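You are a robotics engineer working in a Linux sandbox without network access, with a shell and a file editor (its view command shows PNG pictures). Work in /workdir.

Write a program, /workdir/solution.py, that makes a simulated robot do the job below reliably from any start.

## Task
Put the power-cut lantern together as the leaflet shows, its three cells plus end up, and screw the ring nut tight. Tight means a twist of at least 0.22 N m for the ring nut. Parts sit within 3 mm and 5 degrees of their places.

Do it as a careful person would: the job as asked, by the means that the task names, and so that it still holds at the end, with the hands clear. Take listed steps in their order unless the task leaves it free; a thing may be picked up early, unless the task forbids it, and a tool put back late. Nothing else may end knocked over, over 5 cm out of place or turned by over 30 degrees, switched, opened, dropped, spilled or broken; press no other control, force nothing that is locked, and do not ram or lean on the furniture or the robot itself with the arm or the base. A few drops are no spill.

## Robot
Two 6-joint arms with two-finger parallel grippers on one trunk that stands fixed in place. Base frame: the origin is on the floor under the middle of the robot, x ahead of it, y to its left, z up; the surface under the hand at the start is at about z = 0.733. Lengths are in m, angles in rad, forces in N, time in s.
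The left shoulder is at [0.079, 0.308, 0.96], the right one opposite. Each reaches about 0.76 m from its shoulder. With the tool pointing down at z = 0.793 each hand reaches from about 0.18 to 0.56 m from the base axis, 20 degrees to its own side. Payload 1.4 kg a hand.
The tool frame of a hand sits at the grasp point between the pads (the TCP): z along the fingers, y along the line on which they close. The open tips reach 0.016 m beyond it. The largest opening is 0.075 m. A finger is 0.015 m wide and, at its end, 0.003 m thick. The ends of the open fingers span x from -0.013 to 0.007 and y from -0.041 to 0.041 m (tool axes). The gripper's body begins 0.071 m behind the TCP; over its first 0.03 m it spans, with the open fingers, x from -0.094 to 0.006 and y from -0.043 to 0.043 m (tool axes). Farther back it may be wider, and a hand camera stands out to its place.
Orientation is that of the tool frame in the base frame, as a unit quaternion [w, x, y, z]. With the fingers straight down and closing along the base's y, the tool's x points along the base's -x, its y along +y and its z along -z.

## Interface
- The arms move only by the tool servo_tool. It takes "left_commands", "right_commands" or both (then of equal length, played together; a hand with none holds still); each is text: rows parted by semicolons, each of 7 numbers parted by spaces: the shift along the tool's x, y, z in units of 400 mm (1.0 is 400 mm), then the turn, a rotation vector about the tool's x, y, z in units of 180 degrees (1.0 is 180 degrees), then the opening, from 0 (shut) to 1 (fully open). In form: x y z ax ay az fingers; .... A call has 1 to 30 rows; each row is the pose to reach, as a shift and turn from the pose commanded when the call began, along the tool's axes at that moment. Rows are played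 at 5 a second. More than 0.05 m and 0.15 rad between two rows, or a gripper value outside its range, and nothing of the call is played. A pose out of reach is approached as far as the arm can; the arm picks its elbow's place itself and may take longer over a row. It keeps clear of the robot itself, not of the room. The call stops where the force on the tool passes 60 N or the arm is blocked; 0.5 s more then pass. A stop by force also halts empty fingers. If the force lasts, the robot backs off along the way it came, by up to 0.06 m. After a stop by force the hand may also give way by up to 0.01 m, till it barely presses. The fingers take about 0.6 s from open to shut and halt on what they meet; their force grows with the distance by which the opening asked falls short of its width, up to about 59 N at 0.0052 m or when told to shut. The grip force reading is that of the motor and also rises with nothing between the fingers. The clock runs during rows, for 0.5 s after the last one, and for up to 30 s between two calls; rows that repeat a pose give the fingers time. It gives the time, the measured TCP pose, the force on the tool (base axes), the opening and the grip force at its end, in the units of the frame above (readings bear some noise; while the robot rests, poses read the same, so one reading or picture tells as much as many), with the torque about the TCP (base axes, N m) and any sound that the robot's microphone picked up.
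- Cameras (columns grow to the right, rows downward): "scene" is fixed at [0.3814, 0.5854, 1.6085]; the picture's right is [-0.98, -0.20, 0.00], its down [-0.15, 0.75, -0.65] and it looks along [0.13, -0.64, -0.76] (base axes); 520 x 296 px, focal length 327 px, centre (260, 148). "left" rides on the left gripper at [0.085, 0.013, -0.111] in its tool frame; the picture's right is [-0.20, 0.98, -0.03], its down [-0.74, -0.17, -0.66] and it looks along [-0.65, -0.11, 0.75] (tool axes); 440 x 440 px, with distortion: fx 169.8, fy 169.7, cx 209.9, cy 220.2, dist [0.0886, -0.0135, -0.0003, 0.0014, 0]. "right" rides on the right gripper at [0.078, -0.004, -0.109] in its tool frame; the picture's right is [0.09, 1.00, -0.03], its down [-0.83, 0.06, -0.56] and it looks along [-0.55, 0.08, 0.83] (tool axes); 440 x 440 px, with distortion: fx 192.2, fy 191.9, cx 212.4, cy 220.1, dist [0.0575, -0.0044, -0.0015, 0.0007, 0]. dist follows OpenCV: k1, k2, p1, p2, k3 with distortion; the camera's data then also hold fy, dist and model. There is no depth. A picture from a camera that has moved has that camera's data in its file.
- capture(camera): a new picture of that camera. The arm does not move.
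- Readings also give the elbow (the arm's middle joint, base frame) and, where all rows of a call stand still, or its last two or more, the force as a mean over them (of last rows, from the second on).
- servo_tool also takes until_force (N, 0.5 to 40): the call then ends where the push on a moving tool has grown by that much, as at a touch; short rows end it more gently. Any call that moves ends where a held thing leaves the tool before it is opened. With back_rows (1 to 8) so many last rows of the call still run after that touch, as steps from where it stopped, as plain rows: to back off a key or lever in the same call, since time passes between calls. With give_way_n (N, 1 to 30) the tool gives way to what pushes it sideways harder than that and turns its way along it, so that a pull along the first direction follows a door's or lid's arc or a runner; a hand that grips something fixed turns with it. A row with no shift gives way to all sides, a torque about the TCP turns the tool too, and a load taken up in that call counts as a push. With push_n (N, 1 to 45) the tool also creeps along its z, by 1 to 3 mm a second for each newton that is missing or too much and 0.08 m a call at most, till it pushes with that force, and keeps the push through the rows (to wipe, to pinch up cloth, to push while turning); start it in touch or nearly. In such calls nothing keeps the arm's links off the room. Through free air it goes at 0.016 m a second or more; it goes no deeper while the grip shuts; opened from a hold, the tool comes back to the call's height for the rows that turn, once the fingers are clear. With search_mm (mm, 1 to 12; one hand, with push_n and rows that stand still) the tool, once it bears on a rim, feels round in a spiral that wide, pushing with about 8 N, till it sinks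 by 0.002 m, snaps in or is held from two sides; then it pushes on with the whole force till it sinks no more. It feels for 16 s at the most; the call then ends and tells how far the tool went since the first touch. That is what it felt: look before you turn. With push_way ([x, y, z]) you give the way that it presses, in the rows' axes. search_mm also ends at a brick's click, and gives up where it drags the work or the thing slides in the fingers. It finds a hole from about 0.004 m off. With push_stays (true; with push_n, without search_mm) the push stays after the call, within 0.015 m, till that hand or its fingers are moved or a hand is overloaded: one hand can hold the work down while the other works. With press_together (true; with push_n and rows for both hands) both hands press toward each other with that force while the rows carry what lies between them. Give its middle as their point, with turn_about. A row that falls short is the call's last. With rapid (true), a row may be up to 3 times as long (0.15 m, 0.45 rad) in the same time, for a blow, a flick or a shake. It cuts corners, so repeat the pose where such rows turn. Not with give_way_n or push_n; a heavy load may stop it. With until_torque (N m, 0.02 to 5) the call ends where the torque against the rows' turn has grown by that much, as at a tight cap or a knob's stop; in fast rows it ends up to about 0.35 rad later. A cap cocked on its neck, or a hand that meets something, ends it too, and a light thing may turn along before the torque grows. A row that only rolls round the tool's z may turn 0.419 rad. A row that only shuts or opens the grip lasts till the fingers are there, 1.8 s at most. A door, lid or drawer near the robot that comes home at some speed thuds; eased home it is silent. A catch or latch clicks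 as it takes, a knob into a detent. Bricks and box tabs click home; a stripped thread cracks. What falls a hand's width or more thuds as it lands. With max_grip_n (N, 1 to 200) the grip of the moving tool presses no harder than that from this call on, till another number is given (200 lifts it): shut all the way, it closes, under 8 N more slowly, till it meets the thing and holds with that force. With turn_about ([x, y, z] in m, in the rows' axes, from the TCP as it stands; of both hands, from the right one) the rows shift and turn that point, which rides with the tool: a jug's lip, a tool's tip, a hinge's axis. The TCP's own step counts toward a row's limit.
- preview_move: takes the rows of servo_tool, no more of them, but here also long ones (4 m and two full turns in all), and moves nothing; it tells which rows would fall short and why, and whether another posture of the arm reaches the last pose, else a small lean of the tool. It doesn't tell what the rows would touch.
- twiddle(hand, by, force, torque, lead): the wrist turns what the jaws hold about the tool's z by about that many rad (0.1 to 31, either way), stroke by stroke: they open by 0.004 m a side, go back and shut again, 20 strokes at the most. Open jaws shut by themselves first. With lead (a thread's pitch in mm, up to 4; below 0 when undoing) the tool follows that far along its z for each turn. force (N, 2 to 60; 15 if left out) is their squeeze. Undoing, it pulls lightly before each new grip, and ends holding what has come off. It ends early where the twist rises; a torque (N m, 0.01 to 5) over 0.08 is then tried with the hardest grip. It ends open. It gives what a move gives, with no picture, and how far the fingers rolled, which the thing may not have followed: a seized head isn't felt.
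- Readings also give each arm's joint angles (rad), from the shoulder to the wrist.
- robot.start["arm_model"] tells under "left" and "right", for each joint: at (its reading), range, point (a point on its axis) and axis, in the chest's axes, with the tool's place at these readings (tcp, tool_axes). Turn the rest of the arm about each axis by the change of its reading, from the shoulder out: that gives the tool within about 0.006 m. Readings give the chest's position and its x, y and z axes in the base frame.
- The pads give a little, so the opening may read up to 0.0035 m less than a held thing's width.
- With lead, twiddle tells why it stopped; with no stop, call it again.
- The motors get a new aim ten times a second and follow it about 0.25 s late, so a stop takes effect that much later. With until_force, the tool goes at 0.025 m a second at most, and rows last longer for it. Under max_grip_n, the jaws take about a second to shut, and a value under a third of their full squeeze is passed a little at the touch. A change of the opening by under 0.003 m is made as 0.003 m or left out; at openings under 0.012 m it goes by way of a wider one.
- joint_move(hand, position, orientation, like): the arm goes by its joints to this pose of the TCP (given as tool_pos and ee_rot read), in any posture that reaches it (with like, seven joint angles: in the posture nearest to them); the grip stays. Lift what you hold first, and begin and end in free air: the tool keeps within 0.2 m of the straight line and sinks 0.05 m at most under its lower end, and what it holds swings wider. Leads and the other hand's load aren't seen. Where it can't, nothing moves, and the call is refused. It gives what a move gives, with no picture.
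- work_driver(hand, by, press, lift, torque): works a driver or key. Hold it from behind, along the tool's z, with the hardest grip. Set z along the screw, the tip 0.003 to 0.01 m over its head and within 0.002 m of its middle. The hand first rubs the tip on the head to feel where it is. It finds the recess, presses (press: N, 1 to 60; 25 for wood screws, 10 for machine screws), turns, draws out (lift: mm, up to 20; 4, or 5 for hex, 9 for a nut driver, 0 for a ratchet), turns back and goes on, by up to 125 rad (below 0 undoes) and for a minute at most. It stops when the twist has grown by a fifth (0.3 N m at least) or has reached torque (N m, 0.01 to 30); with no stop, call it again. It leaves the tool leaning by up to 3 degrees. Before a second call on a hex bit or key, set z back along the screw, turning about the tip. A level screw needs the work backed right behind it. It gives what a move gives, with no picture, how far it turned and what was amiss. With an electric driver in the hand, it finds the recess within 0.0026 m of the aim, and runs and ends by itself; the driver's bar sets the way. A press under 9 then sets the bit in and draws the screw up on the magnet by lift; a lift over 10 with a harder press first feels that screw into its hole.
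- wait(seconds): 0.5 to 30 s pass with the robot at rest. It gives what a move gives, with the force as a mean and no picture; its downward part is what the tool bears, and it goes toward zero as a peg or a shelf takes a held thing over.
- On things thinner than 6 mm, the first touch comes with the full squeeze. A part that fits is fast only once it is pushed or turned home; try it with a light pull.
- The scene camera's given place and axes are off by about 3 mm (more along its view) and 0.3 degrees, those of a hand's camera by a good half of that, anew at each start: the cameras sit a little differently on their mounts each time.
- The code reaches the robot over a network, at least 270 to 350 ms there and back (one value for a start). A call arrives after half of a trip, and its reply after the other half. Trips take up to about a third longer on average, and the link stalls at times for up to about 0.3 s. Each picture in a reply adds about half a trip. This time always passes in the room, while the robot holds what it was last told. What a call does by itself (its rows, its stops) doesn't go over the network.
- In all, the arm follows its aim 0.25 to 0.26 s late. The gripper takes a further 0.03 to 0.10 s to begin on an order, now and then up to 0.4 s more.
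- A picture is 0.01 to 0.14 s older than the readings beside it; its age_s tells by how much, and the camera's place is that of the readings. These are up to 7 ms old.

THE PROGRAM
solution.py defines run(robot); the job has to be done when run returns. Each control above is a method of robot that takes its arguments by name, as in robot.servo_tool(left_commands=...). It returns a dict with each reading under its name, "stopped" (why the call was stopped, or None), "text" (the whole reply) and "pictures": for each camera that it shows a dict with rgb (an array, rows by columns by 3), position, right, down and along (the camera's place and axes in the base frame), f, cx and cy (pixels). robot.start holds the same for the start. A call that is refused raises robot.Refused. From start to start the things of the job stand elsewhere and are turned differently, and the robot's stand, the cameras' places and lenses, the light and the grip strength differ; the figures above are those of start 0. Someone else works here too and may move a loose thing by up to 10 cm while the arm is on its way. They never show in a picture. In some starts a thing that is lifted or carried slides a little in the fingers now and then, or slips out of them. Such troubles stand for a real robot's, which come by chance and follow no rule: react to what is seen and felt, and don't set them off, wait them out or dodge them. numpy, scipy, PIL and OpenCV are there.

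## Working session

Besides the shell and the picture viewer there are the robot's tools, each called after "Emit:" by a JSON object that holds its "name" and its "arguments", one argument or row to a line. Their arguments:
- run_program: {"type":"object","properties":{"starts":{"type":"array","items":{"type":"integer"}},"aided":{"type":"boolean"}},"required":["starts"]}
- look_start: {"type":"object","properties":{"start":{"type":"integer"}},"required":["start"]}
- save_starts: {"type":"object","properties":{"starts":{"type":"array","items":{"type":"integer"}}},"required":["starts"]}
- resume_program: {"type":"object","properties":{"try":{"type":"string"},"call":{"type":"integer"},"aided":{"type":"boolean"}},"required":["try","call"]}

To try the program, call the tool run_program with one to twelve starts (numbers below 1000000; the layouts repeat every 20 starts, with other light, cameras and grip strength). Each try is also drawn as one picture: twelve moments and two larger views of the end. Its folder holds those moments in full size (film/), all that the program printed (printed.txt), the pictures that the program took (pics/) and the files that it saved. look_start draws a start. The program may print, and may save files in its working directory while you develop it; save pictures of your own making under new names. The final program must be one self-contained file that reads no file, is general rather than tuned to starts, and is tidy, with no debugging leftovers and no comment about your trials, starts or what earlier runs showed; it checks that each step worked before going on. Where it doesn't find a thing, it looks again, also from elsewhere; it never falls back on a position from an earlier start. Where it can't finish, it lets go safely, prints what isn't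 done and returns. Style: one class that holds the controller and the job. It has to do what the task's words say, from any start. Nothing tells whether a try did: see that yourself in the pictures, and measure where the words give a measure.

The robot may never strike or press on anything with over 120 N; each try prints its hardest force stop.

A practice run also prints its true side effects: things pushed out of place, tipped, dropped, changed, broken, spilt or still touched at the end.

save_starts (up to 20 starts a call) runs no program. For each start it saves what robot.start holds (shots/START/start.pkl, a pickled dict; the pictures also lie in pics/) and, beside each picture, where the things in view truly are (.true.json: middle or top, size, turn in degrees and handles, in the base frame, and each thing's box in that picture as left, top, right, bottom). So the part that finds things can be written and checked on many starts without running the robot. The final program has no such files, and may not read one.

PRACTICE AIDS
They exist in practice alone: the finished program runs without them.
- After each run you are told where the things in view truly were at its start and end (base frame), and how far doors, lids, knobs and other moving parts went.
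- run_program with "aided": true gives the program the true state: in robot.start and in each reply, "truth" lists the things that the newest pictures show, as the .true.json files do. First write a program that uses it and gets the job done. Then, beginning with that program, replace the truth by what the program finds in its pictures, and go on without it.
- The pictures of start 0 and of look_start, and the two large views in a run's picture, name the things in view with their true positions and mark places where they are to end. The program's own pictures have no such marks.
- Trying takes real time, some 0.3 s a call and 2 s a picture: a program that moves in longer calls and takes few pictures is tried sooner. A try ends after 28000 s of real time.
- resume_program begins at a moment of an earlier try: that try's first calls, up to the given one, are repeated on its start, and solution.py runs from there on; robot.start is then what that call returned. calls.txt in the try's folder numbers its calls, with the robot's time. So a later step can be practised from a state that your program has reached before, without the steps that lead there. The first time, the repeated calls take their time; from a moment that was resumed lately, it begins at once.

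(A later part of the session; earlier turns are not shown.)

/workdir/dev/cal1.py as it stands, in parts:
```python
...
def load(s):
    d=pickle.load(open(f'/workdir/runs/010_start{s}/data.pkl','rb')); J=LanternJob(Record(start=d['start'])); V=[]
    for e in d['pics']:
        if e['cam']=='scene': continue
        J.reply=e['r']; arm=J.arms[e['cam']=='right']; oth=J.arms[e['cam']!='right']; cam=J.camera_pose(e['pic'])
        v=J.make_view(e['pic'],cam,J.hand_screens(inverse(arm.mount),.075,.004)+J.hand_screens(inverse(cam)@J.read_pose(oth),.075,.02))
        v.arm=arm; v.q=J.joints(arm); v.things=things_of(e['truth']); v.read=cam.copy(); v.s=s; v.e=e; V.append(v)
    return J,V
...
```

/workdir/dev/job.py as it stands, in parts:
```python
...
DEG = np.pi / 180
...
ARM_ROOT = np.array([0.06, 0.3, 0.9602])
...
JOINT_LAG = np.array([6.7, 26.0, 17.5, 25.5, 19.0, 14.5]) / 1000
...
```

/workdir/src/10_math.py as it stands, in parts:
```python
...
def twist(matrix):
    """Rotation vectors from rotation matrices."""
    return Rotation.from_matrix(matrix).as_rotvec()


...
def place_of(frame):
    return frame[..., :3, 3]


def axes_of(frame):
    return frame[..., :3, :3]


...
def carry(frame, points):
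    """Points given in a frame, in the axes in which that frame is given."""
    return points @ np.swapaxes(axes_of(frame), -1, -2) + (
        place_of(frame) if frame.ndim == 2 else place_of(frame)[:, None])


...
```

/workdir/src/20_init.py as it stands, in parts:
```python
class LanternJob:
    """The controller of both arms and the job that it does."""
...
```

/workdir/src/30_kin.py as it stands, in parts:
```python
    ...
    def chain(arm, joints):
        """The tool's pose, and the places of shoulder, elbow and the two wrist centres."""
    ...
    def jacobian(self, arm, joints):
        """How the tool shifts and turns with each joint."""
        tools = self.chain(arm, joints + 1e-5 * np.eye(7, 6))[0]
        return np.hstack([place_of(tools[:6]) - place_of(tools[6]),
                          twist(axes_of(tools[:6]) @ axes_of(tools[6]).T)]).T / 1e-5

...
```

```bash
cd /workdir; cat src/50_vision.py
```

```text
    # ---------------------------------------------------------------- pictures

    @staticmethod
    def camera_pose(picture):
        axes = np.array([picture["right"], picture["down"], picture["along"]]).T
        return pose(picture["position"], turn(twist(axes)))

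    def make_view(self, picture, camera, screens):
        """A picture with its camera's pose, the hands' parts that screen it, and its colour maps."""
        image = cv2.GaussianBlur(np.asarray(picture["rgb"], np.float32), (0, 0), 0.6)
        return Record(image=image, pose=camera, screens=screens,
                      focus=np.array([picture["f"], picture.get("fy", picture["f"])]),
                      centre=np.array([picture["cx"], picture["cy"]]) - 0.5,
                      lens=np.asarray(picture.get("dist", np.zeros(5))), maps=None)

    @staticmethod
    def project(view, points):
        """Pixels of points, and whether each lies in the picture."""
        local = (points - place_of(view.pose)) @ axes_of(view.pose)
        depth = np.maximum(local[..., 2], 1e-3)
        x, y = np.clip(local[..., 0] / depth, -3, 3), np.clip(local[..., 1] / depth, -3, 3)
        k1, k2, p1, p2, k3 = view.lens
        r2 = x * x + y * y
        scale = 1 + r2 * (k1 + r2 * (k2 + r2 * k3))
        pixels = view.centre + view.focus * np.stack(
            [x * scale + 2 * p1 * x * y + p2 * (r2 + 2 * x * x),
             y * scale + 2 * p2 * x * y + p1 * (r2 + 2 * y * y)], -1)
        size = np.array(view.image.shape[1::-1])
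        return pixels, (local[..., 2] > 0.02) & (r2 < 2.6) & ((pixels > 2) & (pixels < size - 3)).all(-1)

    @staticmethod
    def sample(image, pixels, method=cv2.INTER_LINEAR):
        return cv2.remap(image, pixels.astype(np.float32), None, method, borderMode=cv2.BORDER_REPLICATE)

    @staticmethod
    def hand_blocks(width):
        """Corners of the convex blocks that make up a hand, in its tool frame."""
        half = width / MM / 2
        finger = [(7, 0, 16), (7, 3, 16), (-6, 0, 16), (-6, 3, 16), (7, 0, -62), (7, 25, -62),
                  (7, 25, -48), (-74, 0, -62), (-74, 20, -62)]
        blocks = [[(x, side * (half + y), z) for x, y, z in finger] for side in (-1, 1)]
        span = max(43, half + 25)
        blocks.append([(x, y, z) for x in (-94, 7) for y in (-span, span) for z in (-59, -88)])
        blocks.append([(x, y, z) for x in (-100, -16) for y in (-30, 30) for z in (-88, -210)])
        return [np.array(block) * MM for block in blocks]

    def hand_screens(self, tool, width, margin):
        """The planes round each block of a hand at this pose."""
        return [ConvexHull(carry(tool, block)).equations - [0, 0, 0, margin]
                for block in self.hand_blocks(width)]

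    # ---------------------------------------------------------------- shapes

    @staticmethod
    def read_profile(text):
        corners = [corner.split() for corner in text.split(",")]
        points = np.array([corner[:2] for corner in corners], float) * MM
        along = unit(np.diff(points, axis=0))
        return Record(points=points, normals=along[:, ::-1] * [1, -1],
                      sharp=np.array([corner[2].isupper() for corner in corners]),
                      colours=[corner[2].lower() for corner in corners],
                      clear=corners[0][2] == "C")

    def pieces(self, thing):
        """The turned solids of a thing with their poses."""
        if thing.kind != "base":
            return [(self.solids[thing.kind], thing.pose)]
        return [(self.solids["plate"], thing.pose), (self.solids["rod"], thing.pose)] + [
            (self.solids["cup"], thing.pose @ pose(place)) for place in CUP_PLACES]

    @staticmethod
    def solid_edges(solid, eye, spacing):
        """Points, tangents and outward normals along the edges that a solid shows to an eye."""
        radius, height = solid.points.T
        counts = np.where(radius > 0, np.maximum(8, 2 * np.pi * radius / spacing), 0).astype(int)
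        corner = np.repeat(np.arange(len(radius)), counts)
        angle = np.concatenate([np.arange(n) * 2 * np.pi / max(n, 1) for n in counts])
        out = np.c_[np.cos(angle), np.sin(angle), 0 * angle]
        toward = np.c_[out @ eye - radius[corner], eye[2] - height[corner]]
        before = solid.normals[np.maximum(corner - 1, 0)]
        after = solid.normals[np.minimum(corner, len(radius) - 2)]
        facing = ((before * toward).sum(1) > 0) * 1 + ((after * toward).sum(1) > 0)
        convex = before[:, 0] * after[:, 1] > before[:, 1] * after[:, 0]
        keep = (facing == 1) & convex | (facing == 2) & solid.sharp[corner] | solid.clear
        mean = unit(before + after)
        edges = [np.hstack([out * radius[corner, None] + Z * height[corner, None], np.cross(Z, out),
                            out * mean[:, :1] + Z * mean[:, 1:]])[keep]]
        for start, end, normal in zip(solid.points, solid.points[1:], solid.normals):
            cosine = (normal @ start - normal[1] * eye[2]) / (normal[0] * np.hypot(*eye[:2]) + 1e-12)
            count = int(norm(end - start) / spacing)
            if abs(cosine) >= 1 or count < 1 or normal[0] <= 0:
                continue
            line = start + np.outer((np.arange(count) + 0.5) / count, end - start)
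            for side in (-1, 1):
                angle = np.arctan2(eye[1], eye[0]) + side * np.arccos(cosine)
                plane = np.array([[np.cos(angle), np.sin(angle), 0], Z])
                ways = np.r_[unit(end - start) @ plane, normal @ plane]
                edges.append(np.hstack([line @ plane, np.tile(ways, (count, 1))]))
        return np.split(np.vstack(edges), 3, axis=1)

    @staticmethod
    def solid_hides(solid, eye, points):
        """Whether the solid stands between each point and the eye."""
        hides = np.zeros(len(points), bool)
        rays = unit(eye - points)
        middle = Z * solid.points[:, 1].mean()
        near = norm(np.cross(middle - points, rays), axis=1) < norm(solid.points - middle[1:], axis=1).max()
        (x, y, z), (u, v, w) = points[near].T[:, :, None], rays[near].T[:, :, None]
        (radius, height), (out, up) = solid.points[:-1].T, np.diff(solid.points, axis=0).T
        offset, slope = radius * up + (z - height) * out, w * out
        a = (u * u + v * v) * up ** 2 - slope ** 2 + 1e-20
        b = (x * u + y * v) * up ** 2 - offset * slope
        c = (x * x + y * y) * up ** 2 - offset ** 2
        square = np.where(up == 0, 0, b * b - a * c)
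        for sign in (-1, 1):
            way = (-b + sign * np.sqrt(np.maximum(square, 0))) / a
            share = ((np.hypot(x + way * u, y + way * v) - radius) * out
                     + (z + way * w - height) * up) / (out ** 2 + up ** 2)
            hides[near] |= ((square >= 0) & (way > 0) & (share >= 0) & (share <= 1)
                            & (way < norm(eye - points[near], axis=1)[:, None])).any(1)
        return hides

    def visible(self, view, points, things=()):
        """Whether each point is in the picture, behind no hand and none of the things."""
        seen = self.project(view, points)[1]
        local = carry(inverse(view.pose), points)
        for planes in view.screens:
            slope = local @ planes[:, :3].T
            cut = -planes[:, 3] / np.where(slope == 0, 1e-12, slope)
            seen &= (np.where(slope < 0, cut, 0).max(1, initial=0)
                     >= np.where(slope >= 0, cut, 1).min(1, initial=1))
        for thing in things:
            for solid, frame in self.pieces(thing):
                if not solid.clear and seen.any():
                    back = inverse(frame)
                    seen[seen] = ~self.solid_hides(solid, carry(back, place_of(view.pose)),
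                                                   carry(back, points[seen]))
        return seen

    def outline(self, view, things, others=(), pitch=2.5):
        """Points and tangents on the visible edges of things, about pitch pixels apart."""
        edges = []
        for thing in things:
            for solid, frame in self.pieces(thing):
                eye = carry(inverse(frame), place_of(view.pose))
                spacing = pitch * max(norm(eye - Z * solid.points[:, 1].mean()), 0.08) / view.focus[0]
                points, tangents, normals = self.solid_edges(solid, eye, spacing)
                edges.append(np.hstack([carry(frame, points), tangents @ axes_of(frame).T,
                                        carry(frame, points + 0.15 * MM * normals)]))
        points, tangents, lifted = np.split(np.vstack(edges), 3, axis=1)
        seen = self.visible(view, lifted, list(things) + list(others))
        return points[seen], tangents[seen]

    def edge_pixels(self, view, points, tangents):
        """Pixels of edge points and the directions across the edges there."""
        pixels = self.project(view, points)[0]
        along = unit(self.project(view, points + 0.1 * MM * tangents)[0] - pixels)
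        return pixels, along[..., ::-1] * [1, -1]

    # ---------------------------------------------------------------- fitting

    def crossings(self, view, pixels, across, span):
        """Offsets and strengths (0 to 1) of the edges met across each pixel, within span."""
        offsets = np.arange(-span - 1.5, span + 1.6, 0.5)
        lines = pixels[:, None] + offsets[:, None] * across[:, None]
        along = across[:, None, ::-1] * [1, -1]
        colour = sum(self.sample(view.image, lines + side * along, cv2.INTER_CUBIC)
                     for side in (-1, 0, 1)) / 3
        slope = norm(colour[:, 2:] - colour[:, :-2], axis=2)
        left, middle, right = slope[:, :-2], slope[:, 1:-1], slope[:, 2:]
        peak = (middle > left) & (middle >= right)
        shift = 0.25 * (right - left) / np.maximum(2 * middle - left - right, 1e-6)
        contrast = (middle / (3 + 0.06 * colour[:, 2:-2].mean(2))) ** 2
        return offsets[2:-2] + peak * shift, peak * contrast / (1 + contrast)

    def edge_terms(self, view, things, others, pivot, span):
        """For each outline point: how it moves across its edge with a nudge, and the edges near it."""
        points, tangents = self.outline(view, things, others)
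        if len(points) == 0:
            points = np.zeros((0, int(4 * span) + 3))
            return np.zeros((0, 6)), points, points
        pixels, across = self.edge_pixels(view, points, tangents)
        moved = self.project(view, points[:, None] + 1e-5 * np.eye(3))[0] - pixels[:, None]
        shifts = (moved * across[:, None]).sum(2) / 1e-5
        return (np.hstack([shifts, np.cross(points - pivot, shifts)]),
                *self.crossings(view, pixels, across, span))

    def fit(self, views, things, freedom, pivot, others=(), span=6):
        """Move things as one body till their outlines lie on the pictures' edges.

        The columns of freedom are the nudges to be expected, one standard deviation each.
        Gives the motion, its covariance, the number of outline points and the share that match.
        """
        state = np.zeros(freedom.shape[1])
        for reach in [span] + [r for r in (6, 3) if r < span] + [2]:
            begin = state
            motion = nudge(freedom @ state, pivot)
            moved = [Record(kind=thing.kind, pose=motion @ thing.pose) for thing in things]
            terms = [self.edge_terms(view, moved, others, pivot, reach) for view in views]
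            slopes, offsets, strengths = (np.vstack(term) for term in zip(*terms))
            slopes = slopes @ freedom
            for blur in np.geomspace(reach / 2, max(reach / 6, 0.5), 8):
                misses = offsets - (slopes @ (state - begin))[:, None]
                shares = strengths * np.exp(-0.5 * (misses / blur) ** 2)
                weights = shares / (0.25 + shares.sum(1, keepdims=True)) / (2 * blur) ** 2
                stiffness = (slopes.T * weights.sum(1)) @ slopes + np.eye(len(state))
                state = state + np.linalg.solve(stiffness, slopes.T @ (weights * misses).sum(1) - state)
        return Record(motion=nudge(freedom @ state, pivot), count=len(slopes), strain=norm(state),
                      spread=freedom @ np.linalg.solve(stiffness, freedom.T),
                      match=shares.max(1).sum() / max(len(slopes), 1))

    def maps(self, view):
        """Per pixel: the edge's strength and doubled direction, and how green, red and dark it is."""
        if view.maps is None:
            image = view.image
            scale = 3 + 0.06 * image.mean(2, keepdims=True)
            dx, dy = (cv2.Sobel(image, cv2.CV_32F, a, 1 - a) / 8 / scale for a in (1, 0))
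            power = 1 + (dx * dx + dy * dy).sum(2)
            edges = np.dstack([(dx * dx - dy * dy).sum(2) / power, 2 * (dx * dy).sum(2) / power])
            red, green, blue = np.moveaxis(np.log(image + 6), 2, 0)
            view.maps = Record(edges=edges,
                               g=np.clip(np.minimum(green - red - 0.1, green - blue) / 0.15, 0, 1),
                               r=np.clip((np.minimum(red - green - 0.4, red - blue - 0.7)) / 0.2, 0, 1))
        return view.maps

    def edge_score(self, view, pixels, across):
        """From -1 (an edge runs crosswise) to 1 (a strong edge runs as expected)."""
        found = self.sample(self.maps(view).edges, pixels)
        u, v = across[..., 0], across[..., 1]
        return found[..., 0] * (u * u - v * v) + found[..., 1] * 2 * u * v

    def faces(self, thing, eye, colour, spacing=7 * MM):
        """Points on the faces of this colour that are turned to the eye."""
        found = [np.zeros((0, 3))]
        for solid, frame in self.pieces(thing):
            for start, end, normal, paint in zip(solid.points, solid.points[1:], solid.normals, solid.colours):
                count = int(np.pi * (start[0] + end[0]) * norm(end - start) / spacing ** 2)
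                if paint == colour and count:
                    order = np.arange(count)
                    radius, height = (start + np.outer((order + 0.5) / count, end - start) + 0.2 * MM * normal).T
                    out = np.c_[np.cos(2.4 * order), np.sin(2.4 * order), 0 * order]
                    points = carry(frame, out * radius[:, None] + Z * height[:, None])
                    normals = (out * normal[0] + Z * normal[1]) @ axes_of(frame).T
                    found.append(points[((eye - points) * normals).sum(1) > 0])
        return np.vstack(found)

    def best_shift(self, view, things, others, span):
        """The shift in pixels, up to span, that lays the things best on their edges and colours."""
        steps = np.arange(-span, span + 0.1, 1.0 if span < 16 else 1.5)
        shifts = np.dstack(np.meshgrid(steps, steps)).reshape(-1, 1, 2)
        pixels, across = self.edge_pixels(view, *self.outline(view, things, others, 4))
        if len(pixels) == 0:
            return np.zeros(2)
        score = self.edge_score(view, pixels + shifts, across).mean(1)
        tints = []
        for colour in "gr":
            points = np.vstack([self.faces(thing, place_of(view.pose), colour) for thing in things])
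            points = points[self.visible(view, points, list(things) + list(others))]
            if len(points):
                tints.append(self.sample(getattr(self.maps(view), colour), self.project(view, points)[0] + shifts))
        if tints:
            score += 0.5 * np.hstack(tints).mean(1)
        return shifts[np.argmax(score - 0.05 * (shifts[:, 0] ** 2).sum(1) / span ** 2), 0]
```

```bash
cd /workdir; cat dev/lib.py; cat dev/build.sh; cat solution.py
```

```text
import numpy as np, pickle, time
from scipy.spatial.transform import Rotation as Rot
np.set_printoptions(precision=4,suppress=True,linewidth=170)
DOWN=np.diag([-1.,1,-1])
def rv(w):
    a=np.sqrt(w[0]*w[0]+w[1]*w[1]+w[2]*w[2])
    K=np.array([[0,-w[2],w[1]],[w[2],0,-w[0]],[-w[1],w[0],0.]])
    if a<1e-9: return np.eye(3)+K
    return np.eye(3)+np.sin(a)/a*K+(1-np.cos(a))/a**2*K@K
def lg(R): return Rot.from_matrix(R).as_rotvec()
def ori(yaw,tilt): return rv([0,0,np.radians(yaw)])@rv([0,-np.radians(tilt),0])@DOWN
def pose(r,h): return np.array(r[h+'_tool_pos']), Rot.from_quat(r[h+'_ee_rot'],scalar_first=True).as_matrix()
IDX=[0,1,3,4,5,6]
class Kin:
    def __init__(s,start,h):
        m=start['arm_model'][h]; c=np.array([0,0,0.9602]); s.h=h
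        s.at=np.array(m['at'])[IDX]; s.rng=np.array(m['range'])[IDX]; s.pt=np.array(m['point'])[IDX]+c
        s.ax=np.array(m['axis'])[IDX]; s.ax/=np.linalg.norm(s.ax,axis=1)[:,None]
        s.tcp=np.array(m['tcp'])+c; s.R=Rot.from_matrix(np.array(m['tool_axes']).T).as_matrix()
    def fk(s,q,full=False):
        R=np.eye(3); t=np.zeros(3); P=[];A=[]
        for i in range(6):
            P.append(R@s.pt[i]+t); A.append(R@s.ax[i])
            r=rv(s.ax[i]*(q[i]-s.at[i])); t=t+R@(s.pt[i]-r@s.pt[i]); R=R@r
        p=R@s.tcp+t
        if full: return p,R@s.R,np.array(P),np.array(A)
        return p,R@s.R
    def jac(s,q):
        p,R,P,A=s.fk(q,True); return np.vstack([np.cross(A,p-P).T,A.T])
    def ik(s,p,R,q):
        q=np.array(q,float)
        for k in range(60):
            p1,R1,P,A=s.fk(q,True); e=np.r_[p-p1,0.2*lg(R@R1.T)]
            if np.abs(e).max()<1e-6: break
            J=np.vstack([np.cross(A,p1-P).T,0.2*A.T]); d=np.linalg.solve(J.T@J+1e-5*np.eye(6),J.T@e)
            q=np.clip(q+d*min(1,0.3/np.abs(d).max()),s.rng[:,0],s.rng[:,1])
        return q,np.abs(e).max()
    def read(s,r):
        return s.ik(*pose(r,s.h),np.array(r[s.h+'_joint angles'])[IDX])[0]
class Bot:
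    def __init__(s,robot):
        s.robot=robot; s.r=robot.start; s.kin={h:Kin(robot.start,h) for h in('left','right')}
        s.cmd={h:pose(s.r,h) for h in s.kin}; s.qc={h:s.kin[h].read(s.r) for h in s.kin}; s.g={h:1. for h in s.kin}; s.log=[]; s.pics=[]
    def q(s,h): return s.kin[h].read(s.r)
    def play(s,h,qs,g=None,**kw):
        if g is not None: s.g[h]=g
        p0,R0=s.cmd[h]; rows=[]
        for q in qs:
            p,R=s.kin[h].fk(q); rows.append(np.r_[R0.T@(p-p0)/0.4,lg(R0.T@R)/np.pi,s.g[h]])
        s.r=s.robot.servo_tool(**{h+'_commands':';'.join(' '.join('%.7f'%v for v in row) for row in rows)},**kw)
        s.cmd[h]=(p,R); s.qc[h]=np.array(qs[-1])
        s.log.append(dict(h=h,qs=np.array(qs),q=s.q(h),r={k:v for k,v in s.r.items() if k!='pictures'}))
        if s.r['stopped']: print('STOP',s.r['stopped'])
        return s.r
    def line(s,h,p,R,g=None,**kw):
        p0,R0=s.cmd[h]; d=np.array(p)-p0; w=lg(R@R0.T); n=int(max(np.linalg.norm(d)/0.03,np.linalg.norm(w)/0.1))+1
        q=s.qc[h]; qs=[]
        for k in range(1,n+1):
            q,e=s.kin[h].ik(p0+d*k/n,rv(w*k/n)@R0,q); qs.append(q)
        if e>1e-3: print('unreach',h,p,e)
        return s.play(h,qs+[q],g,**kw)
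    def snap(s,c,tag=''):
        r=s.robot.capture(camera=c); s.pics.append(dict(cam=c,tag=tag,pic=r['pictures'][c],truth=r.get('truth'),r={k:v for k,v in s.r.items() if k!='pictures'},qc=dict(s.qc))); return r
    def save(s): pickle.dump(dict(log=s.log,pics=s.pics,start=s.robot.start),open('data.pkl','wb'))
DB=np.array([6.7,26,17.5,25.5,19,14.5])*1e-3; BIAS=np.array([0,-3.5,-4,-0.5,0,0])*1e-3
class Bot2(Bot):
    def path(s,h,qs,g=None,**kw):
        q=s.q(h); off=s.qc[h]-q; out=[]
        for i,t in enumerate(qs):
            d=t-q; mv=np.abs(d)>3e-4; off=np.where(mv,BIAS+DB*np.sign(d),off)
            if i==0: out+= [(s.qc[h]+q+0.9*off)/2,q+0.9*off]
            out.append(t+off); q=np.where(mv,t,q)
        rows=[];prev=s.qc[h]
        for c in out:
            (p0,R0),(p1,R1)=s.kin[h].fk(prev),s.kin[h].fk(c)
            n=int(max(np.linalg.norm(p1-p0)/0.04,np.linalg.norm(lg(R0.T@R1))/0.12))+1
            rows+=[prev+(c-prev)*k/n for k in range(1,n+1)]; prev=c
        rows.append(rows[-1])
        for i in range(0,len(rows),30): s.play(h,rows[i:i+30],g,**kw)
        return s.r
    def go(s,h,p,R,g=None,step=0.025,fine=0,joint=False,**kw):
        k=s.kin[h]; q=s.q(h); p0,R0=k.fk(q); d=np.array(p)-p0; w=lg(R@R0.T); n=int(max(np.linalg.norm(d)/step,np.linalg.norm(w)/0.09))+3; qs=[]
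        for i in range(1,n+1):
            u=i/n; u=u-np.sin(2*np.pi*u)/2/np.pi*0.7
            q,e=k.ik(p0+d*u,rv(w*u)@R0,q); qs.append(q)
        if e>1e-3: print('unreach',h,p,e)
        s.path(h,qs,g,**kw)
        for i in range(fine):
            if np.linalg.norm(pose(s.r,h)[0]-p)<0.0012: break
            s.go(h,p,R)
        return s.r
    def grip(s,h,g,**kw): return s.play(h,[s.qc[h]]*4,g,**kw)
def find(tr,name,i=0): return [t for t in tr if name in t['name']][i]
def watchdog(seconds):
    import threading,os,sys,faulthandler
    def end():
        print('WATCHDOG',flush=True); faulthandler.dump_traceback(file=open('watchdog.txt','w')); os._exit(1)
    t=threading.Timer(seconds,end); t.daemon=True; t.start()
#!/bin/bash
cd /workdir; cat src/*.py > dev/job.py; python3 -m py_compile dev/job.py
import sys; sys.path.insert(0,'/workdir/dev')
from lib import *
import kin2 as K
def run(robot):
    watchdog(900)
    b=Bot2(robot); T=robot.start['truth']
    P=pickle.load(open('/workdir/dev/calposes.pkl','rb'))[tuple(find(T,'base')['centre'])]
    for h,side in (('left',1),('right',-1)): b.go(h,[0.36,0.36*side,1.05],ori(0,25))
    b.snap('scene')
    for h,side in (('left',1),('right',-1)):
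        def un(q): return np.array([-side*q[0],q[1],q[2],q[3],side*q[4]+np.pi/2,-side*q[5]])
        for q in P[side]:
            q0=K.conv(side,b.r[h+'_joint angles'])
            m=int(np.abs(q-q0).sum()/.15)+5; u=np.linspace(0,1,m+1)[1:]; u=u-.7*np.sin(2*np.pi*u)/2/np.pi
            b.path(h,[un(x) for x in q0+np.outer(u,q-q0)]); b.snap(h)
            if 'out of reach' in b.r['text']: print('short')
    b.save()
```

View /workdir/start0/pics/000_scene.png

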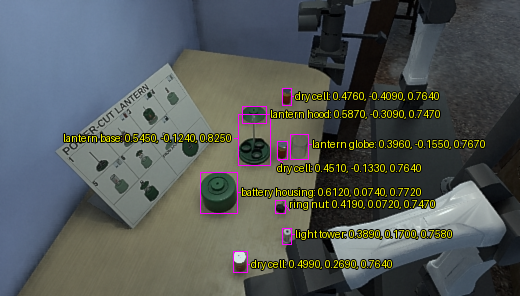

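```bash
cd /workdir; cat dev/cal1.py dev/cal3.py dev/cal4.py dev/off.py dev/truth.py dev/mont.py dev/kin2.py dev/plot.py; ls runs; ls shots/0 shots/0/pics
```

```text
from off import *
def load(s):
    d=pickle.load(open(f'/workdir/runs/010_start{s}/data.pkl','rb')); J=LanternJob(Record(start=d['start'])); V=[]
    for e in d['pics']:
        if e['cam']=='scene': continue
        J.reply=e['r']; arm=J.arms[e['cam']=='right']; oth=J.arms[e['cam']!='right']; cam=J.camera_pose(e['pic'])
        v=J.make_view(e['pic'],cam,J.hand_screens(inverse(arm.mount),.075,.004)+J.hand_screens(inverse(cam)@J.read_pose(oth),.075,.02))
        v.arm=arm; v.q=J.joints(arm); v.things=things_of(e['truth']); v.read=cam.copy(); v.s=s; v.e=e; V.append(v)
    return J,V
def loc(J,v):
    th=[t for t in v.things if t.kind in('base','housing','hood','cell','tower')]
    sh=J.best_shift(v,th,(),30)/v.focus
    v.pose=v.pose@pose([0,0,0],turn([sh[1]*.8,-sh[0]*.8,0]))
    sh=J.best_shift(v,th,(),10)/v.focus
    v.pose=v.pose@pose([0,0,0],turn([sh[1]*.8,-sh[0]*.8,0]))
    for sp in (14,8):
        r=J.fit([v],th,np.diag([.01]*3+[.05]*3),place_of(v.pose),span=sp); v.pose=inverse(r.motion)@v.pose
    v.match=r.match; return r
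if __name__=='__main__':
    J,V=load(4); ims=[]
    for v in V[4:50:4]:
        t=time.time(); r=loc(J,v); print(r.match,r.count,round(time.time()-t,2)); ims.append(draw(J,v,v.things,1.4)[200:])
    mont(ims,3,'/tmp/a.png')
from cal2 import *
def loadall():
    P,X_=pickle.load(open('cal2.pkl','rb')); D=[load(s) for s in (2,4,13,16)]
    for (J,V),x in zip(D,X_):
        for v,(p,m,t) in zip(V,x): v.pose,v.match,v.things=p,m,t; v.J=J
    return P,D
if __name__=='__main__':
    P,D=loadall(); setP([d[0] for d in D],P); ims=[]
    for kind,R,Hh,z0 in(('base',60,34,-3),('housing',60,83,46),('housing',60,34,-3),('hood',60,34,-3),('cell',60,70,33),('nut',60,40,3)):
        rs=np.arange(.25,R,.5)*MM; zs=np.arange(z0,Hh,.5)*MM; an=np.arange(36)*10*DEG
        RR,ZZ,AA=np.meshgrid(rs,zs,an); acc=np.zeros(RR.shape[:2]); cnt=acc.copy()
        C=sorted([(norm(place_of(t.pose)-place_of(v.pose)),id(v),id(t),v,t) for J,V in D for v in V if v.match>.4 for t in v.things if t.kind==kind and J.visible(v,place_of(t.pose)[None]+Z*.02)[0]])[:30]
        for _,_,_,v,t in C:
            J=v.J; pts=carry(t.pose,np.stack([RR*np.cos(AA),RR*np.sin(AA),ZZ],-1).reshape(-1,3)); tan=np.stack([-np.sin(AA),np.cos(AA),0*AA],-1).reshape(-1,3)@axes_of(t.pose).T
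            px,ac=J.edge_pixels(v,pts,tan); e=unit(carry(inverse(t.pose),place_of(v.pose))[:2]); ok=J.project(v,pts)[1].reshape(RR.shape)&(np.cos(AA)*e[0]+np.sin(AA)*e[1]>-.3)
            acc+=(J.edge_score(v,px.reshape(-1,36,2),ac.reshape(-1,36,2)).reshape(RR.shape)**3*ok).sum(2); cnt+=ok.sum(2)
        m=acc/cnt; im=cv2.applyColorMap(cv2.resize((np.clip(m/m.max(),0,1)**.7*255).astype(np.uint8)[::-1],None,fx=6,fy=6,interpolation=cv2.INTER_CUBIC),cv2.COLORMAP_VIRIDIS)
        f=lambda r,z:(int(r*12),int((Hh-.25-z)*12))
        for r in range(0,R,5): cv2.putText(im,str(r),f(r,z0+.5),0,.35,(255,255,255))
        for z in range(0,Hh,5):
            cv2.putText(im,str(z),f(0,z),0,.35,(255,255,255))
            for r in range(0,R,5): cv2.circle(im,f(r,z),1,(255,255,255))
        cv2.polylines(im,[np.array([f(*p/MM) for p in J.solids['plate' if kind=='base' else kind].points])],False,(0,0,255)); ims.append(im)
    mont(ims,2,'/tmp/a.png')
from cal3 import *
P,D=loadall(); out=[]
for J,V in D:
    for arm in J.arms:
        W=[v for v in V if v.arm is arm and v.match>.45]
        E=[]
        for v in W:
            t=v.pose@inverse(arm.mount); r=v.read@inverse(arm.mount); e=inverse(r)@t
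            E.append(np.r_[place_of(e)/MM,twist(axes_of(e))/DEG,(place_of(t)-place_of(r))/MM,twist(axes_of(t)@axes_of(r).T)/DEG])
        E=np.array(E); print(W[0].s,arm.name,len(W),'tool|world mean',E.mean(0),'\n          std',E.std(0))
        out.append((arm,np.array([v.q for v in W]),np.array([v.pose@inverse(arm.mount) for v in W]),np.array([v.read@inverse(arm.mount) for v in W]),np.array([[-arm.side*j[0],j[1],j[2],j[3],arm.side*(j[4]-np.pi/2),-arm.side*j[5]] for j in [v.e['qc'][arm.name] for v in W]])))
pickle.dump(out,open('cal4.pkl','wb'))
import sys,pickle,time,glob; sys.path.insert(0,'/workdir/dev')
from job import *
import job
from mont import mont
np.set_printoptions(precision=2,suppress=True,linewidth=170)
def things_of(T):
    out=[]
    for t in T:
        k=t['name'].split()[-1]
        if k=='leaflet': continue
        c=np.array(t['centre'],float); R=spin(Z,t['yaw']*DEG)
        if t['tilt']>60 and t['tilt']<120: R=R@spin(Y,t['tilt']*DEG); c=c-R[:,2]*t['size'][2]/2
        else: c[2]=t['foot_top_z'][0]
        out.append(Record(kind=k,pose=pose(c,R)))
    return out
def draw(J,view,things,scale=2,others=(),crop=None,gamma=.7,col=(0,0,255)):
    im=(255*(np.clip(view.image[:,:,::-1],0,255)/255.)**gamma).astype(np.uint8); im=cv2.resize(im,None,fx=scale,fy=scale,interpolation=cv2.INTER_CUBIC)
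    px=np.zeros((0,2))
    if things:
        px=J.project(view,J.outline(view,things,others)[0])[0]
        for p in px: cv2.circle(im,tuple(np.round(((p+.5)*scale-.5)*16).astype(int)),10,col,-1,cv2.LINE_AA,4)
    if crop and len(px):
        c=((px.min(0)+px.max(0))/2*scale); im=cv2.getRectSubPix(im,crop,tuple(np.round(c)+.5))
    return im[::-1,::-1].copy() if view.image.shape[0]==440 else im
import json,pickle,numpy as np
def truth(s):
    th={}
    for c in ['scene','left','right']:
        for t in json.load(open(f'/workdir/shots/{s}/pics/000_{c}.true.json'))['things']:
            th[(t['name'],tuple(t['centre']))]=t
    return list(th.values())
def start(s): return pickle.load(open(f'/workdir/shots/{s}/start.pkl','rb'))
import sys,cv2,numpy as np,glob,os
def mont(ims,cols,out,scale=1):
    h=max(i.shape[0] for i in ims); w=max(i.shape[1] for i in ims)
    rows=(len(ims)+cols-1)//cols; M=np.zeros((rows*h,cols*w,3),np.uint8)
    for k,i in enumerate(ims): M[k//cols*h:k//cols*h+i.shape[0],k%cols*w:k%cols*w+i.shape[1]]=i
    if scale!=1: M=cv2.resize(M,None,fx=scale,fy=scale,interpolation=cv2.INTER_CUBIC if scale>1 else cv2.INTER_AREA)
    cv2.imwrite(out,M)
if __name__=='__main__':
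    # mont.py cols scale crop(x0,y0,x1,y1|-) files...
    cols=int(sys.argv[1]); sc=float(sys.argv[2]); crop=sys.argv[3]; ims=[]
    for f in sys.argv[4:]:
        i=cv2.imread(f)
        if f.endswith('_left.png') or f.endswith('_right.png'): i=i[::-1,::-1].copy()
        if crop!='-':
            x0,y0,x1,y1=map(int,crop.split(',')); i=i[y0:y1,x0:x1]
        g=float(os.environ.get('G',1)); i=(255*(i/255.)**g).astype(np.uint8)
        i=cv2.resize(i,None,fx=sc,fy=sc,interpolation=cv2.INTER_CUBIC if sc>=1 else cv2.INTER_AREA)
        cv2.putText(i,os.path.basename(f)[:-4],(3,12),0,0.4,(0,255,255),1); ims.append(i)
    mont(ims,cols,'/tmp/a.png')
import numpy as np
from scipy.spatial.transform import Rotation
def spin(axis, angle):
    return Rotation.from_rotvec(np.multiply.outer(angle, np.eye(3)[axis])).as_matrix()
LEVEL=np.array([[0.,0,1],[0,1,0],[-1,0,0]])
UPPER,FORE,BEND,WRIST,GRASP=0.264,np.hypot(.245,.06),np.arctan2(.06,.245),0.074,np.array([.044,0,.1663])
def origin(side): return np.array([.06,.3*side,.9602])
def fk(side,q):
    yaw,a,b,c,d,e=np.asarray(q).T; pitch=a+b+c-np.pi/2
    r=np.cumsum([.02+0*a,UPPER*np.sin(a),FORE*np.sin(a+b-BEND),WRIST*np.cos(pitch)],0)
    z=np.cumsum([0*a,UPPER*np.cos(a),FORE*np.cos(a+b-BEND),-WRIST*np.sin(pitch)],0)
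    J=origin(side)+np.stack([r*np.cos(yaw),r*np.sin(yaw),z],-1)
    R=spin(2,yaw)@spin(1,pitch)@spin(2,d)@spin(0,e)@LEVEL
    return J[3]+R@GRASP,R,J
def ik(side,p,R):
    c=p-R@GRASP-origin(side); yaw=np.arctan2(c[...,1],c[...,0])
    M=spin(2,-yaw)@R@LEVEL.T
    pitch=np.arctan2(-M[...,2,0],M[...,0,0]); d=np.arcsin(np.clip(M[...,1,0],-1,1)); e=np.arctan2(-M[...,1,2],M[...,1,1])
    r=np.hypot(c[...,0],c[...,1])-.02-WRIST*np.cos(pitch); z=c[...,2]+WRIST*np.sin(pitch)
    with np.errstate(invalid='ignore'): k=np.arccos((r*r+z*z-UPPER**2-FORE**2)/(2*UPPER*FORE))
    a=np.arctan2(r,z)-np.arctan2(FORE*np.sin(k),UPPER+FORE*np.cos(k))
    return np.stack([yaw,a,k+BEND,pitch+np.pi/2-a-k-BEND,d,e],-1)
def conv(side,j): return np.array([-side*j[0],j[1],j[3],j[4],side*(j[5]-np.pi/2),-side*j[6]])
LO=np.array([-2,-1.4,.45,-1.45,-1.4,-1.95]); HI=np.array([2,1.95,2.9,1.45,1.4,1.95])
def hand_pts():
    P=[]
    for z in np.arange(16,-90,-10):
        xb=max(-94,-6-(16-z)*.85 if z>-42 else -94); t=3+max(0,-z)*.4 if z>-50 else 24
        for x in np.linspace(7,xb,int((7-xb)/12)+2):
            for y in ((37.5,37.5+t) if z>-60 else (0,20,40,62)): P+=[(x,y,z,3),(x,-y,z,3)]
    P+=[(-44,0,z,36) for z in range(-100,-200,-20)]+[(-90,0,-166,36)]+[(x,0,-110,12) for x in range(0,90,15)]+[(92,0,-118,26)]
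    return np.array(P)/1000
HP=hand_pts()
def clearance(side,q,things,z0):
    p,R,J=fk(side,q); X=p[:,None]+np.einsum('nij,kj->nki',R,HP[:,:3]); rad=np.r_[HP[:,3],[.05]*12]
    X=np.concatenate([X]+[(J[i]*(1-u)+J[i+1]*u)[:,None] for i,us in((1,np.linspace(0,1,9)),(2,(.3,.6,1))) for u in us],1)
    d=(X[...,2]-z0-rad).min(1)
    for t in things:
        c=t['centre']; r=t['size'][0]/2; top=t['foot_top_z'][1]
        if t['name']=='leaflet':
            a=np.radians(t['yaw']); L=(X-c)@spin(2,a); e=np.abs(L)-np.array(t['size'])/2
            d=np.minimum(d,(np.linalg.norm(np.maximum(e,0),axis=-1)-rad).min(1)); continue
        for r,top in ([(r,z0+.03),(.004,top)] if 'base' in t['name'] else [(r,top)]):
            d=np.minimum(d,(np.hypot(np.maximum(np.hypot(X[...,0]-c[0],X[...,1]-c[1])-r,0),np.maximum(X[...,2]-top,0))-rad).min(1))
    d=np.minimum(d,(X[:,:len(HP),0]-rad[:len(HP)]-.17).min(1))
    return d
import numpy as np,cv2
COL=[(200,0,0),(0,0,220),(0,150,0),(0,140,220),(180,0,180),(120,120,0),(0,0,0)]
def plot(series,title='',w=420,h=280,line=True):
    im=np.full((h,w,3),255,np.uint8)
    X=np.concatenate([np.asarray(s[0],float) for s in series]);Y=np.concatenate([np.asarray(s[1],float) for s in series])
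    x0,x1,y0,y1=X.min(),X.max()+1e-9,Y.min(),Y.max()+1e-9
    f=lambda x,y:(int(45+(x-x0)/(x1-x0)*(w-55)),int(h-20-(y-y0)/(y1-y0)*(h-40)))
    for lo,hi,ax in((x0,x1,0),(y0,y1,1)):
        st=10**np.floor(np.log10((hi-lo)/2)); st*= 5 if (hi-lo)/st>15 else 2 if (hi-lo)/st>7 else 1
        for v in np.arange(np.ceil(lo/st),hi/st)*st:
            a,b=(f(v,y0),f(v,y1)) if ax==0 else (f(x0,v),f(x1,v))
            cv2.line(im,a,b,(225,225,225)); cv2.putText(im,'%g'%round(v,6),(a[0]-10,h-5) if ax==0 else (2,a[1]+4),0,0.35,(0,0,0))
    for k,(x,y) in enumerate(series):
        P=[f(a,b) for a,b in zip(x,y)]
        if line: cv2.polylines(im,[np.array(P)],False,COL[k%7],1,cv2.LINE_AA)
        for p in P: cv2.circle(im,p,2,COL[k%7],-1)
    cv2.putText(im,title,(50,12),0,0.45,(0,0,0)); return im
003_start0
005_start0
005_start1
006_start0
007_start2
008_start2
009_start13
009_start16
009_start2
009_start4
010_start13
010_start16
010_start2
010_start4
shots/0:
pics
start.pkl

shots/0/pics:
000_left.json
000_left.png
000_left.true.json
000_right.json
000_right.png
000_right.true.json
000_scene.json
000_scene.png
000_scene.true.json
```

```bash
cd /workdir/dev; cat > cal5.py <<'EOF'
from off import *
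D=pickle.load(open('cal4.pkl','rb')); J=LanternJob.__new__(LanternJob)
def grav(arm,q):
    # torque proxy = d(potential)/dq
    def U(q):
        T,L=J.chain(arm,q)
        return 1.0*(L[0][2]+L[1][2])/2+0.4*L[1][2]+0.8*(L[1][2]+L[2][2])/2+0.45*L[3][2]+0.8*carry(T,np.array([[-.03,0,-.10]]))[0,2]
    return np.array([-(U(q+1e-5*e)-U(q))/1e-5*9.81 for e in np.eye(6)])
def feats(arm,q,rd,qc,S):
    Jm=J.jacobian(arm,q); F=[];sig=[];N=[]
    def add(c,s,n): F.append(c);sig.append(s);N.append(n)
    for i in range(6): add(Jm[:,i],.04,'o%d'%i)
    g=grav(arm,q)
    if 'g' in S:
        for i in (1,2,3,4): add(Jm[:,i]*g[i],.02,'g%d'%i)
    if 'b' in S:
        for i in range(6): add(Jm[:,i]*np.clip((qc[i]-q[i])/JOINT_LAG[i],-1,1),.01,'b%d'%i)
    if 's' in S:
        for i in (1,3,4,5): add(Jm[:,i]*np.tanh(g[i]/.05),.01,'s%d'%i)
    if 'k' in S:
        for i in range(6): add(Jm[:,i]*(q[i]-[0,.8,1.5,.5,0,0][i]),.02,'k%d'%i)
    if 'e' in S:
        for i in range(6):
            add(Jm[:,i]*np.sin(q[i]),.02,'es%d'%i); add(Jm[:,i]*np.cos(q[i]),.02,'ec%d'%i)
    R=axes_of(rd); c=place_of(rd@arm.mount); p=place_of(rd)
    if 'm' in S:
        for i in range(3): add(np.r_[R[:,i],0,0,0],.002,'m%d'%i)
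        for i in range(3): add(np.r_[np.cross(R[:,i],p-c),R[:,i]],.004 if 'M' not in S else .04,'r%d'%i)
    if 'w' in S:
        for i in range(3): add(np.eye(6)[i],.004,'w%d'%i)
        for i in range(2): add(np.r_[np.cross(np.eye(3)[i],p-ARM_ROOT*[1,arm.side,1]),np.eye(3)[i]],.01,'W%d'%i)
    return np.array(F).T,np.array(sig),N
if __name__=='__main__':
  for S in ('m','mg','mb','ms','mk','me','mw','mM','mgb','mgs','mgk','mgbs','mgbsk','mgbskw'):
    out=[]
    for arm,Q,T,Rd,QC in D:
        A=[];B=[]
        for q,t,r,qc in zip(Q,T,Rd,QC):
            F,sig,N=feats(arm,q,r,qc,S); W=np.array([1/.001]*3+[1/.003]*3)
            A.append(F*W[:,None]*sig); B.append(W*np.r_[place_of(t)-place_of(r),twist(axes_of(t)@axes_of(r).T)])
        A=np.array(A);B=np.array(B); w=np.ones(len(A))
        for it in range(6):
            a=(A*w[:,None,None]).reshape(-1,len(sig)); x=np.linalg.solve(a.T@a+np.eye(len(sig)),a.T@(B*w[:,None]).ravel()); res=B-A@x
            w=1/np.sqrt(1+(res**2).sum(1)/12)
        out.append((np.median(norm(res[:,:3],axis=1)),np.median(norm(res[:,3:],axis=1))*.003/DEG))
        if S in sys.argv[1:]: print(arm.name,' '.join('%s=%.1f'%(n,v*1000) for n,v in zip(N,x*sig)))
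    print(S.ljust(8),' | '.join('%.2f %.2f'%o for o in out))
EOF
OMP_NUM_THREADS=1 python3 cal5.py mgbs mgbsk
```

```text
m        2.14 0.32 | 3.12 0.33 | 2.14 0.28 | 4.00 0.35 | 2.55 0.37 | 8.44 0.33 | 3.51 0.28 | 2.78 0.38
mg       2.09 0.29 | 2.05 0.35 | 2.03 0.26 | 3.00 0.48 | 2.45 0.31 | 5.91 0.69 | 2.97 0.32 | 2.08 0.31
mb       1.30 0.21 | 1.85 0.28 | 1.35 0.19 | 3.67 0.39 | 1.87 0.33 | 7.60 0.40 | 2.75 0.24 | 2.06 0.31
ms       2.18 0.33 | 2.61 0.35 | 1.99 0.29 | 4.18 0.39 | 2.53 0.35 | 8.58 0.34 | 3.42 0.25 | 2.78 0.38
mk       2.13 0.28 | 1.86 0.33 | 1.88 0.24 | 2.57 0.51 | 2.10 0.37 | 5.40 0.68 | 2.02 0.35 | 2.41 0.33
me       2.09 0.27 | 1.85 0.32 | 1.72 0.24 | 2.47 0.47 | 2.16 0.37 | 5.06 0.72 | 2.02 0.36 | 2.37 0.34
mw       1.79 0.23 | 1.11 0.21 | 1.70 0.24 | 1.45 0.22 | 1.32 0.23 | 2.50 0.21 | 1.31 0.26 | 1.46 0.26
mM       2.13 0.32 | 3.10 0.33 | 2.12 0.27 | 3.92 0.38 | 2.55 0.37 | 8.88 0.35 | 3.53 0.28 | 2.73 0.40
mgb      1.42 0.18 | 1.61 0.23 | 1.19 0.18 | 2.65 0.44 | 1.49 0.27 | 5.25 0.49 | 2.14 0.24 | 1.90 0.28
mgs      2.09 0.29 | 2.06 0.33 | 1.99 0.27 | 2.87 0.51 | 2.53 0.33 | 5.93 0.67 | 2.99 0.30 | 2.09 0.31
mgk      2.01 0.26 | 1.55 0.31 | 1.83 0.25 | 2.63 0.45 | 1.94 0.36 | 4.99 0.67 | 1.86 0.32 | 2.11 0.34
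left o0=-17.8 o1=-10.1 o2=-2.9 o3=-3.6 o4=24.5 o5=83.2 g1=1.4 g2=-0.0 g3=6.7 g4=-4.6 b0=-3.7 b1=-1.9 b2=0.4 b3=0.5 b4=-2.8 b5=-1.8 s1=-0.6 s3=-0.2 s4=2.3 s5=-2.3 m0=-1.8 m1=-0.6 m2=0.6 r0=-4.1 r1=3.1 r2=1.1
right o0=2.6 o1=8.4 o2=-31.9 o3=18.9 o4=-19.2 o5=-20.7 g1=0.8 g2=3.6 g3=3.2 g4=-9.2 b0=-4.3 b1=-2.1 b2=1.2 b3=-0.7 b4=-3.7 b5=-1.8 s1=0.5 s3=3.3 s4=0.1 s5=0.3 m0=-0.5 m1=1.1 m2=-0.3 r0=1.8 r1=-0.4 r2=-0.8
left o0=8.0 o1=-2.1 o2=-4.5 o3=10.5 o4=-13.1 o5=8.9 g1=1.1 g2=-0.3 g3=6.3 g4=-3.5 b0=-4.1 b1=-1.7 b2=-1.1 b3=-1.0 b4=-3.7 b5=-1.9 s1=-0.1 s3=1.3 s4=-0.1 s5=-1.0 m0=-1.3 m1=0.8 m2=1.6 r0=1.7 r1=0.4 r2=-0.3
right o0=13.1 o1=-59.3 o2=50.7 o3=-59.6 o4=-9.6 o5=-8.1 g1=3.5 g2=-2.2 g3=8.1 g4=8.3 b0=-2.2 b1=-2.1 b2=-2.6 b3=-0.8 b4=-2.1 b5=-1.5 s1=-3.7 s3=4.4 s4=0.7 s5=-1.6 m0=-0.1 m1=-0.4 m2=1.3 r0=7.6 r1=-0.8 r2=0.1
left o0=-15.0 o1=-14.6 o2=3.6 o3=-7.5 o4=43.2 o5=25.2 g1=2.2 g2=-0.3 g3=9.2 g4=-1.8 b0=-4.0 b1=-2.2 b2=0.7 b3=-0.5 b4=-3.0 b5=-2.3 s1=-0.9 s3=-0.5 s4=0.8 s5=0.6 m0=-0.7 m1=-1.9 m2=1.1 r0=-0.8 r1=2.1 r2=1.1
right o0=-2.7 o1=119.2 o2=-139.2 o3=145.2 o4=-5.3 o5=-73.7 g1=-6.1 g2=9.6 g3=-28.1 g4=-11.1 b0=-4.8 b1=-2.8 b2=-1.2 b3=-13.3 b4=-1.3 b5=-1.1 s1=7.4 s3=-0.3 s4=0.8 s5=1.2 m0=1.7 m1=-4.0 m2=1.9 r0=-3.0 r1=0.5 r2=1.2
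left o0=0.8 o1=33.7 o2=-32.6 o3=40.0 o4=18.9 o5=30.9 g1=-1.2 g2=-0.1 g3=7.3 g4=-9.5 b0=-4.6 b1=-2.8 b2=-1.2 b3=-2.3 b4=-3.3 b5=-2.0 s1=2.1 s3=0.6 s4=-1.4 s5=-0.9 m0=1.0 m1=-0.0 m2=-1.8 r0=0.5 r1=0.5 r2=0.4
right o0=12.7 o1=-26.6 o2=4.2 o3=-29.2 o4=-19.7 o5=-3.7 g1=1.9 g2=3.0 g3=4.3 g4=-5.1 b0=-3.4 b1=-0.6 b2=-0.8 b3=-1.2 b4=-2.2 b5=-2.1 s1=-1.7 s3=0.4 s4=1.3 s5=-0.3 m0=-2.1 m1=-0.0 m2=-0.9 r0=3.1 r1=4.3 r2=0.1
mgbs     1.38 0.18 | 1.68 0.22 | 1.19 0.18 | 2.52 0.46 | 1.50 0.27 | 5.22 0.48 | 2.09 0.22 | 1.95 0.28
left o0=-20.0 o1=-18.0 o2=-3.7 o3=-6.7 o4=24.4 o5=83.1 g1=2.5 g2=0.0 g3=9.6 g4=2.4 b0=-3.6 b1=-2.1 b2=-0.5 b3=-0.6 b4=-3.0 b5=-1.7 s1=-1.1 s3=-0.7 s4=3.1 s5=-2.3 k0=-3.5 k1=-1.0 k2=8.4 k3=8.2 k4=3.1 k5=-0.7 m0=-1.7 m1=-0.5 m2=0.4 r0=-4.4 r1=3.0 r2=1.1
right o0=4.7 o1=2.7 o2=-47.8 o3=21.3 o4=-18.7 o5=-22.1 g1=1.5 g2=7.1 g3=-4.4 g4=-13.5 b0=-3.7 b1=-2.1 b2=0.5 b3=-0.1 b4=-3.3 b5=0.0 s1=0.2 s3=4.2 s4=0.4 s5=0.9 k0=-5.1 k1=-3.1 k2=3.9 k3=-3.1 k4=-2.5 k5=-3.3 m0=-0.3 m1=1.1 m2=-0.4 r0=1.5 r1=0.2 r2=-0.8
left o0=4.0 o1=-0.6 o2=-9.2 o3=10.1 o4=-12.4 o5=8.7 g1=1.2 g2=0.4 g3=6.9 g4=-5.2 b0=-3.5 b1=-1.8 b2=-1.3 b3=-1.1 b4=-3.1 b5=-0.3 s1=-0.0 s3=0.6 s4=-0.4 s5=0.7 k0=-6.2 k1=2.1 k2=3.1 k3=2.1 k4=-3.4 k5=-4.2 m0=-0.9 m1=1.1 m2=1.2 r0=1.9 r1=0.8 r2=-0.5
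right o0=8.1 o1=-32.6 o2=58.4 o3=-59.5 o4=-9.7 o5=-6.8 g1=-0.1 g2=-3.0 g3=12.7 g4=-0.7 b0=-3.3 b1=-1.6 b2=-1.6 b3=-0.7 b4=-3.0 b5=-3.3 s1=-2.0 s3=4.1 s4=-0.2 s5=-2.4 k0=11.3 k1=16.2 k2=-9.0 k3=-3.0 k4=-3.4 k5=4.3 m0=-0.5 m1=-0.6 m2=2.1 r0=7.8 r1=-1.9 r2=0.2
left o0=-19.4 o1=-15.7 o2=-1.1 o3=-10.2 o4=43.5 o5=25.1 g1=2.5 g2=0.6 g3=10.6 g4=-1.9 b0=-3.8 b1=-2.4 b2=-0.0 b3=-0.9 b4=-3.0 b5=-1.2 s1=-1.0 s3=-0.6 s4=0.4 s5=0.7 k0=-5.6 k1=2.3 k2=5.8 k3=4.8 k4=-0.6 k5=-4.7 m0=-0.5 m1=-1.7 m2=0.7 r0=-0.9 r1=3.4 r2=1.0
right o0=4.5 o1=72.5 o2=-122.9 o3=133.2 o4=-5.6 o5=-68.6 g1=-0.4 g2=5.0 g3=-19.2 g4=-9.7 b0=-1.3 b1=-2.6 b2=-0.9 b3=-14.7 b4=-1.1 b5=-1.7 s1=4.5 s3=-0.8 s4=2.2 s5=0.9 k0=-30.1 k1=-35.1 k2=11.3 k3=17.8 k4=-1.0 k5=5.1 m0=1.2 m1=-3.7 m2=0.7 r0=-2.5 r1=-0.4 r2=1.1
left o0=-3.2 o1=13.1 o2=-33.3 o3=39.6 o4=17.5 o5=30.9 g1=1.4 g2=-0.7 g3=8.9 g4=-3.1 b0=-2.8 b1=-2.8 b2=-1.5 b3=-2.7 b4=-2.1 b5=-1.3 s1=0.8 s3=0.1 s4=-0.2 s5=-0.8 k0=-13.1 k1=-12.5 k2=6.8 k3=4.8 k4=-1.5 k5=-0.0 m0=1.0 m1=-0.0 m2=-1.7 r0=0.3 r1=0.5 r2=0.4
right o0=8.9 o1=-38.7 o2=16.6 o3=-35.3 o4=-19.7 o5=-4.9 g1=3.5 g2=-0.4 g3=13.8 g4=-5.7 b0=-3.8 b1=-1.1 b2=-1.6 b3=-2.1 b4=-2.1 b5=-1.5 s1=-2.4 s3=-1.0 s4=1.8 s5=-0.5 k0=5.3 k1=-4.3 k2=9.0 k3=12.0 k4=1.8 k5=-1.9 m0=-2.0 m1=0.0 m2=-0.5 r0=2.7 r1=5.2 r2=0.0
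mgbsk    1.12 0.23 | 1.35 0.23 | 1.03 0.18 | 2.07 0.45 | 1.24 0.29 | 3.83 0.62 | 1.52 0.25 | 1.93 0.26
mgbskw   0.66 0.12 | 0.55 0.11 | 0.64 0.12 | 0.81 0.12 | 0.70 0.12 | 2.21 0.19 | 0.68 0.13 | 0.84 0.16
```

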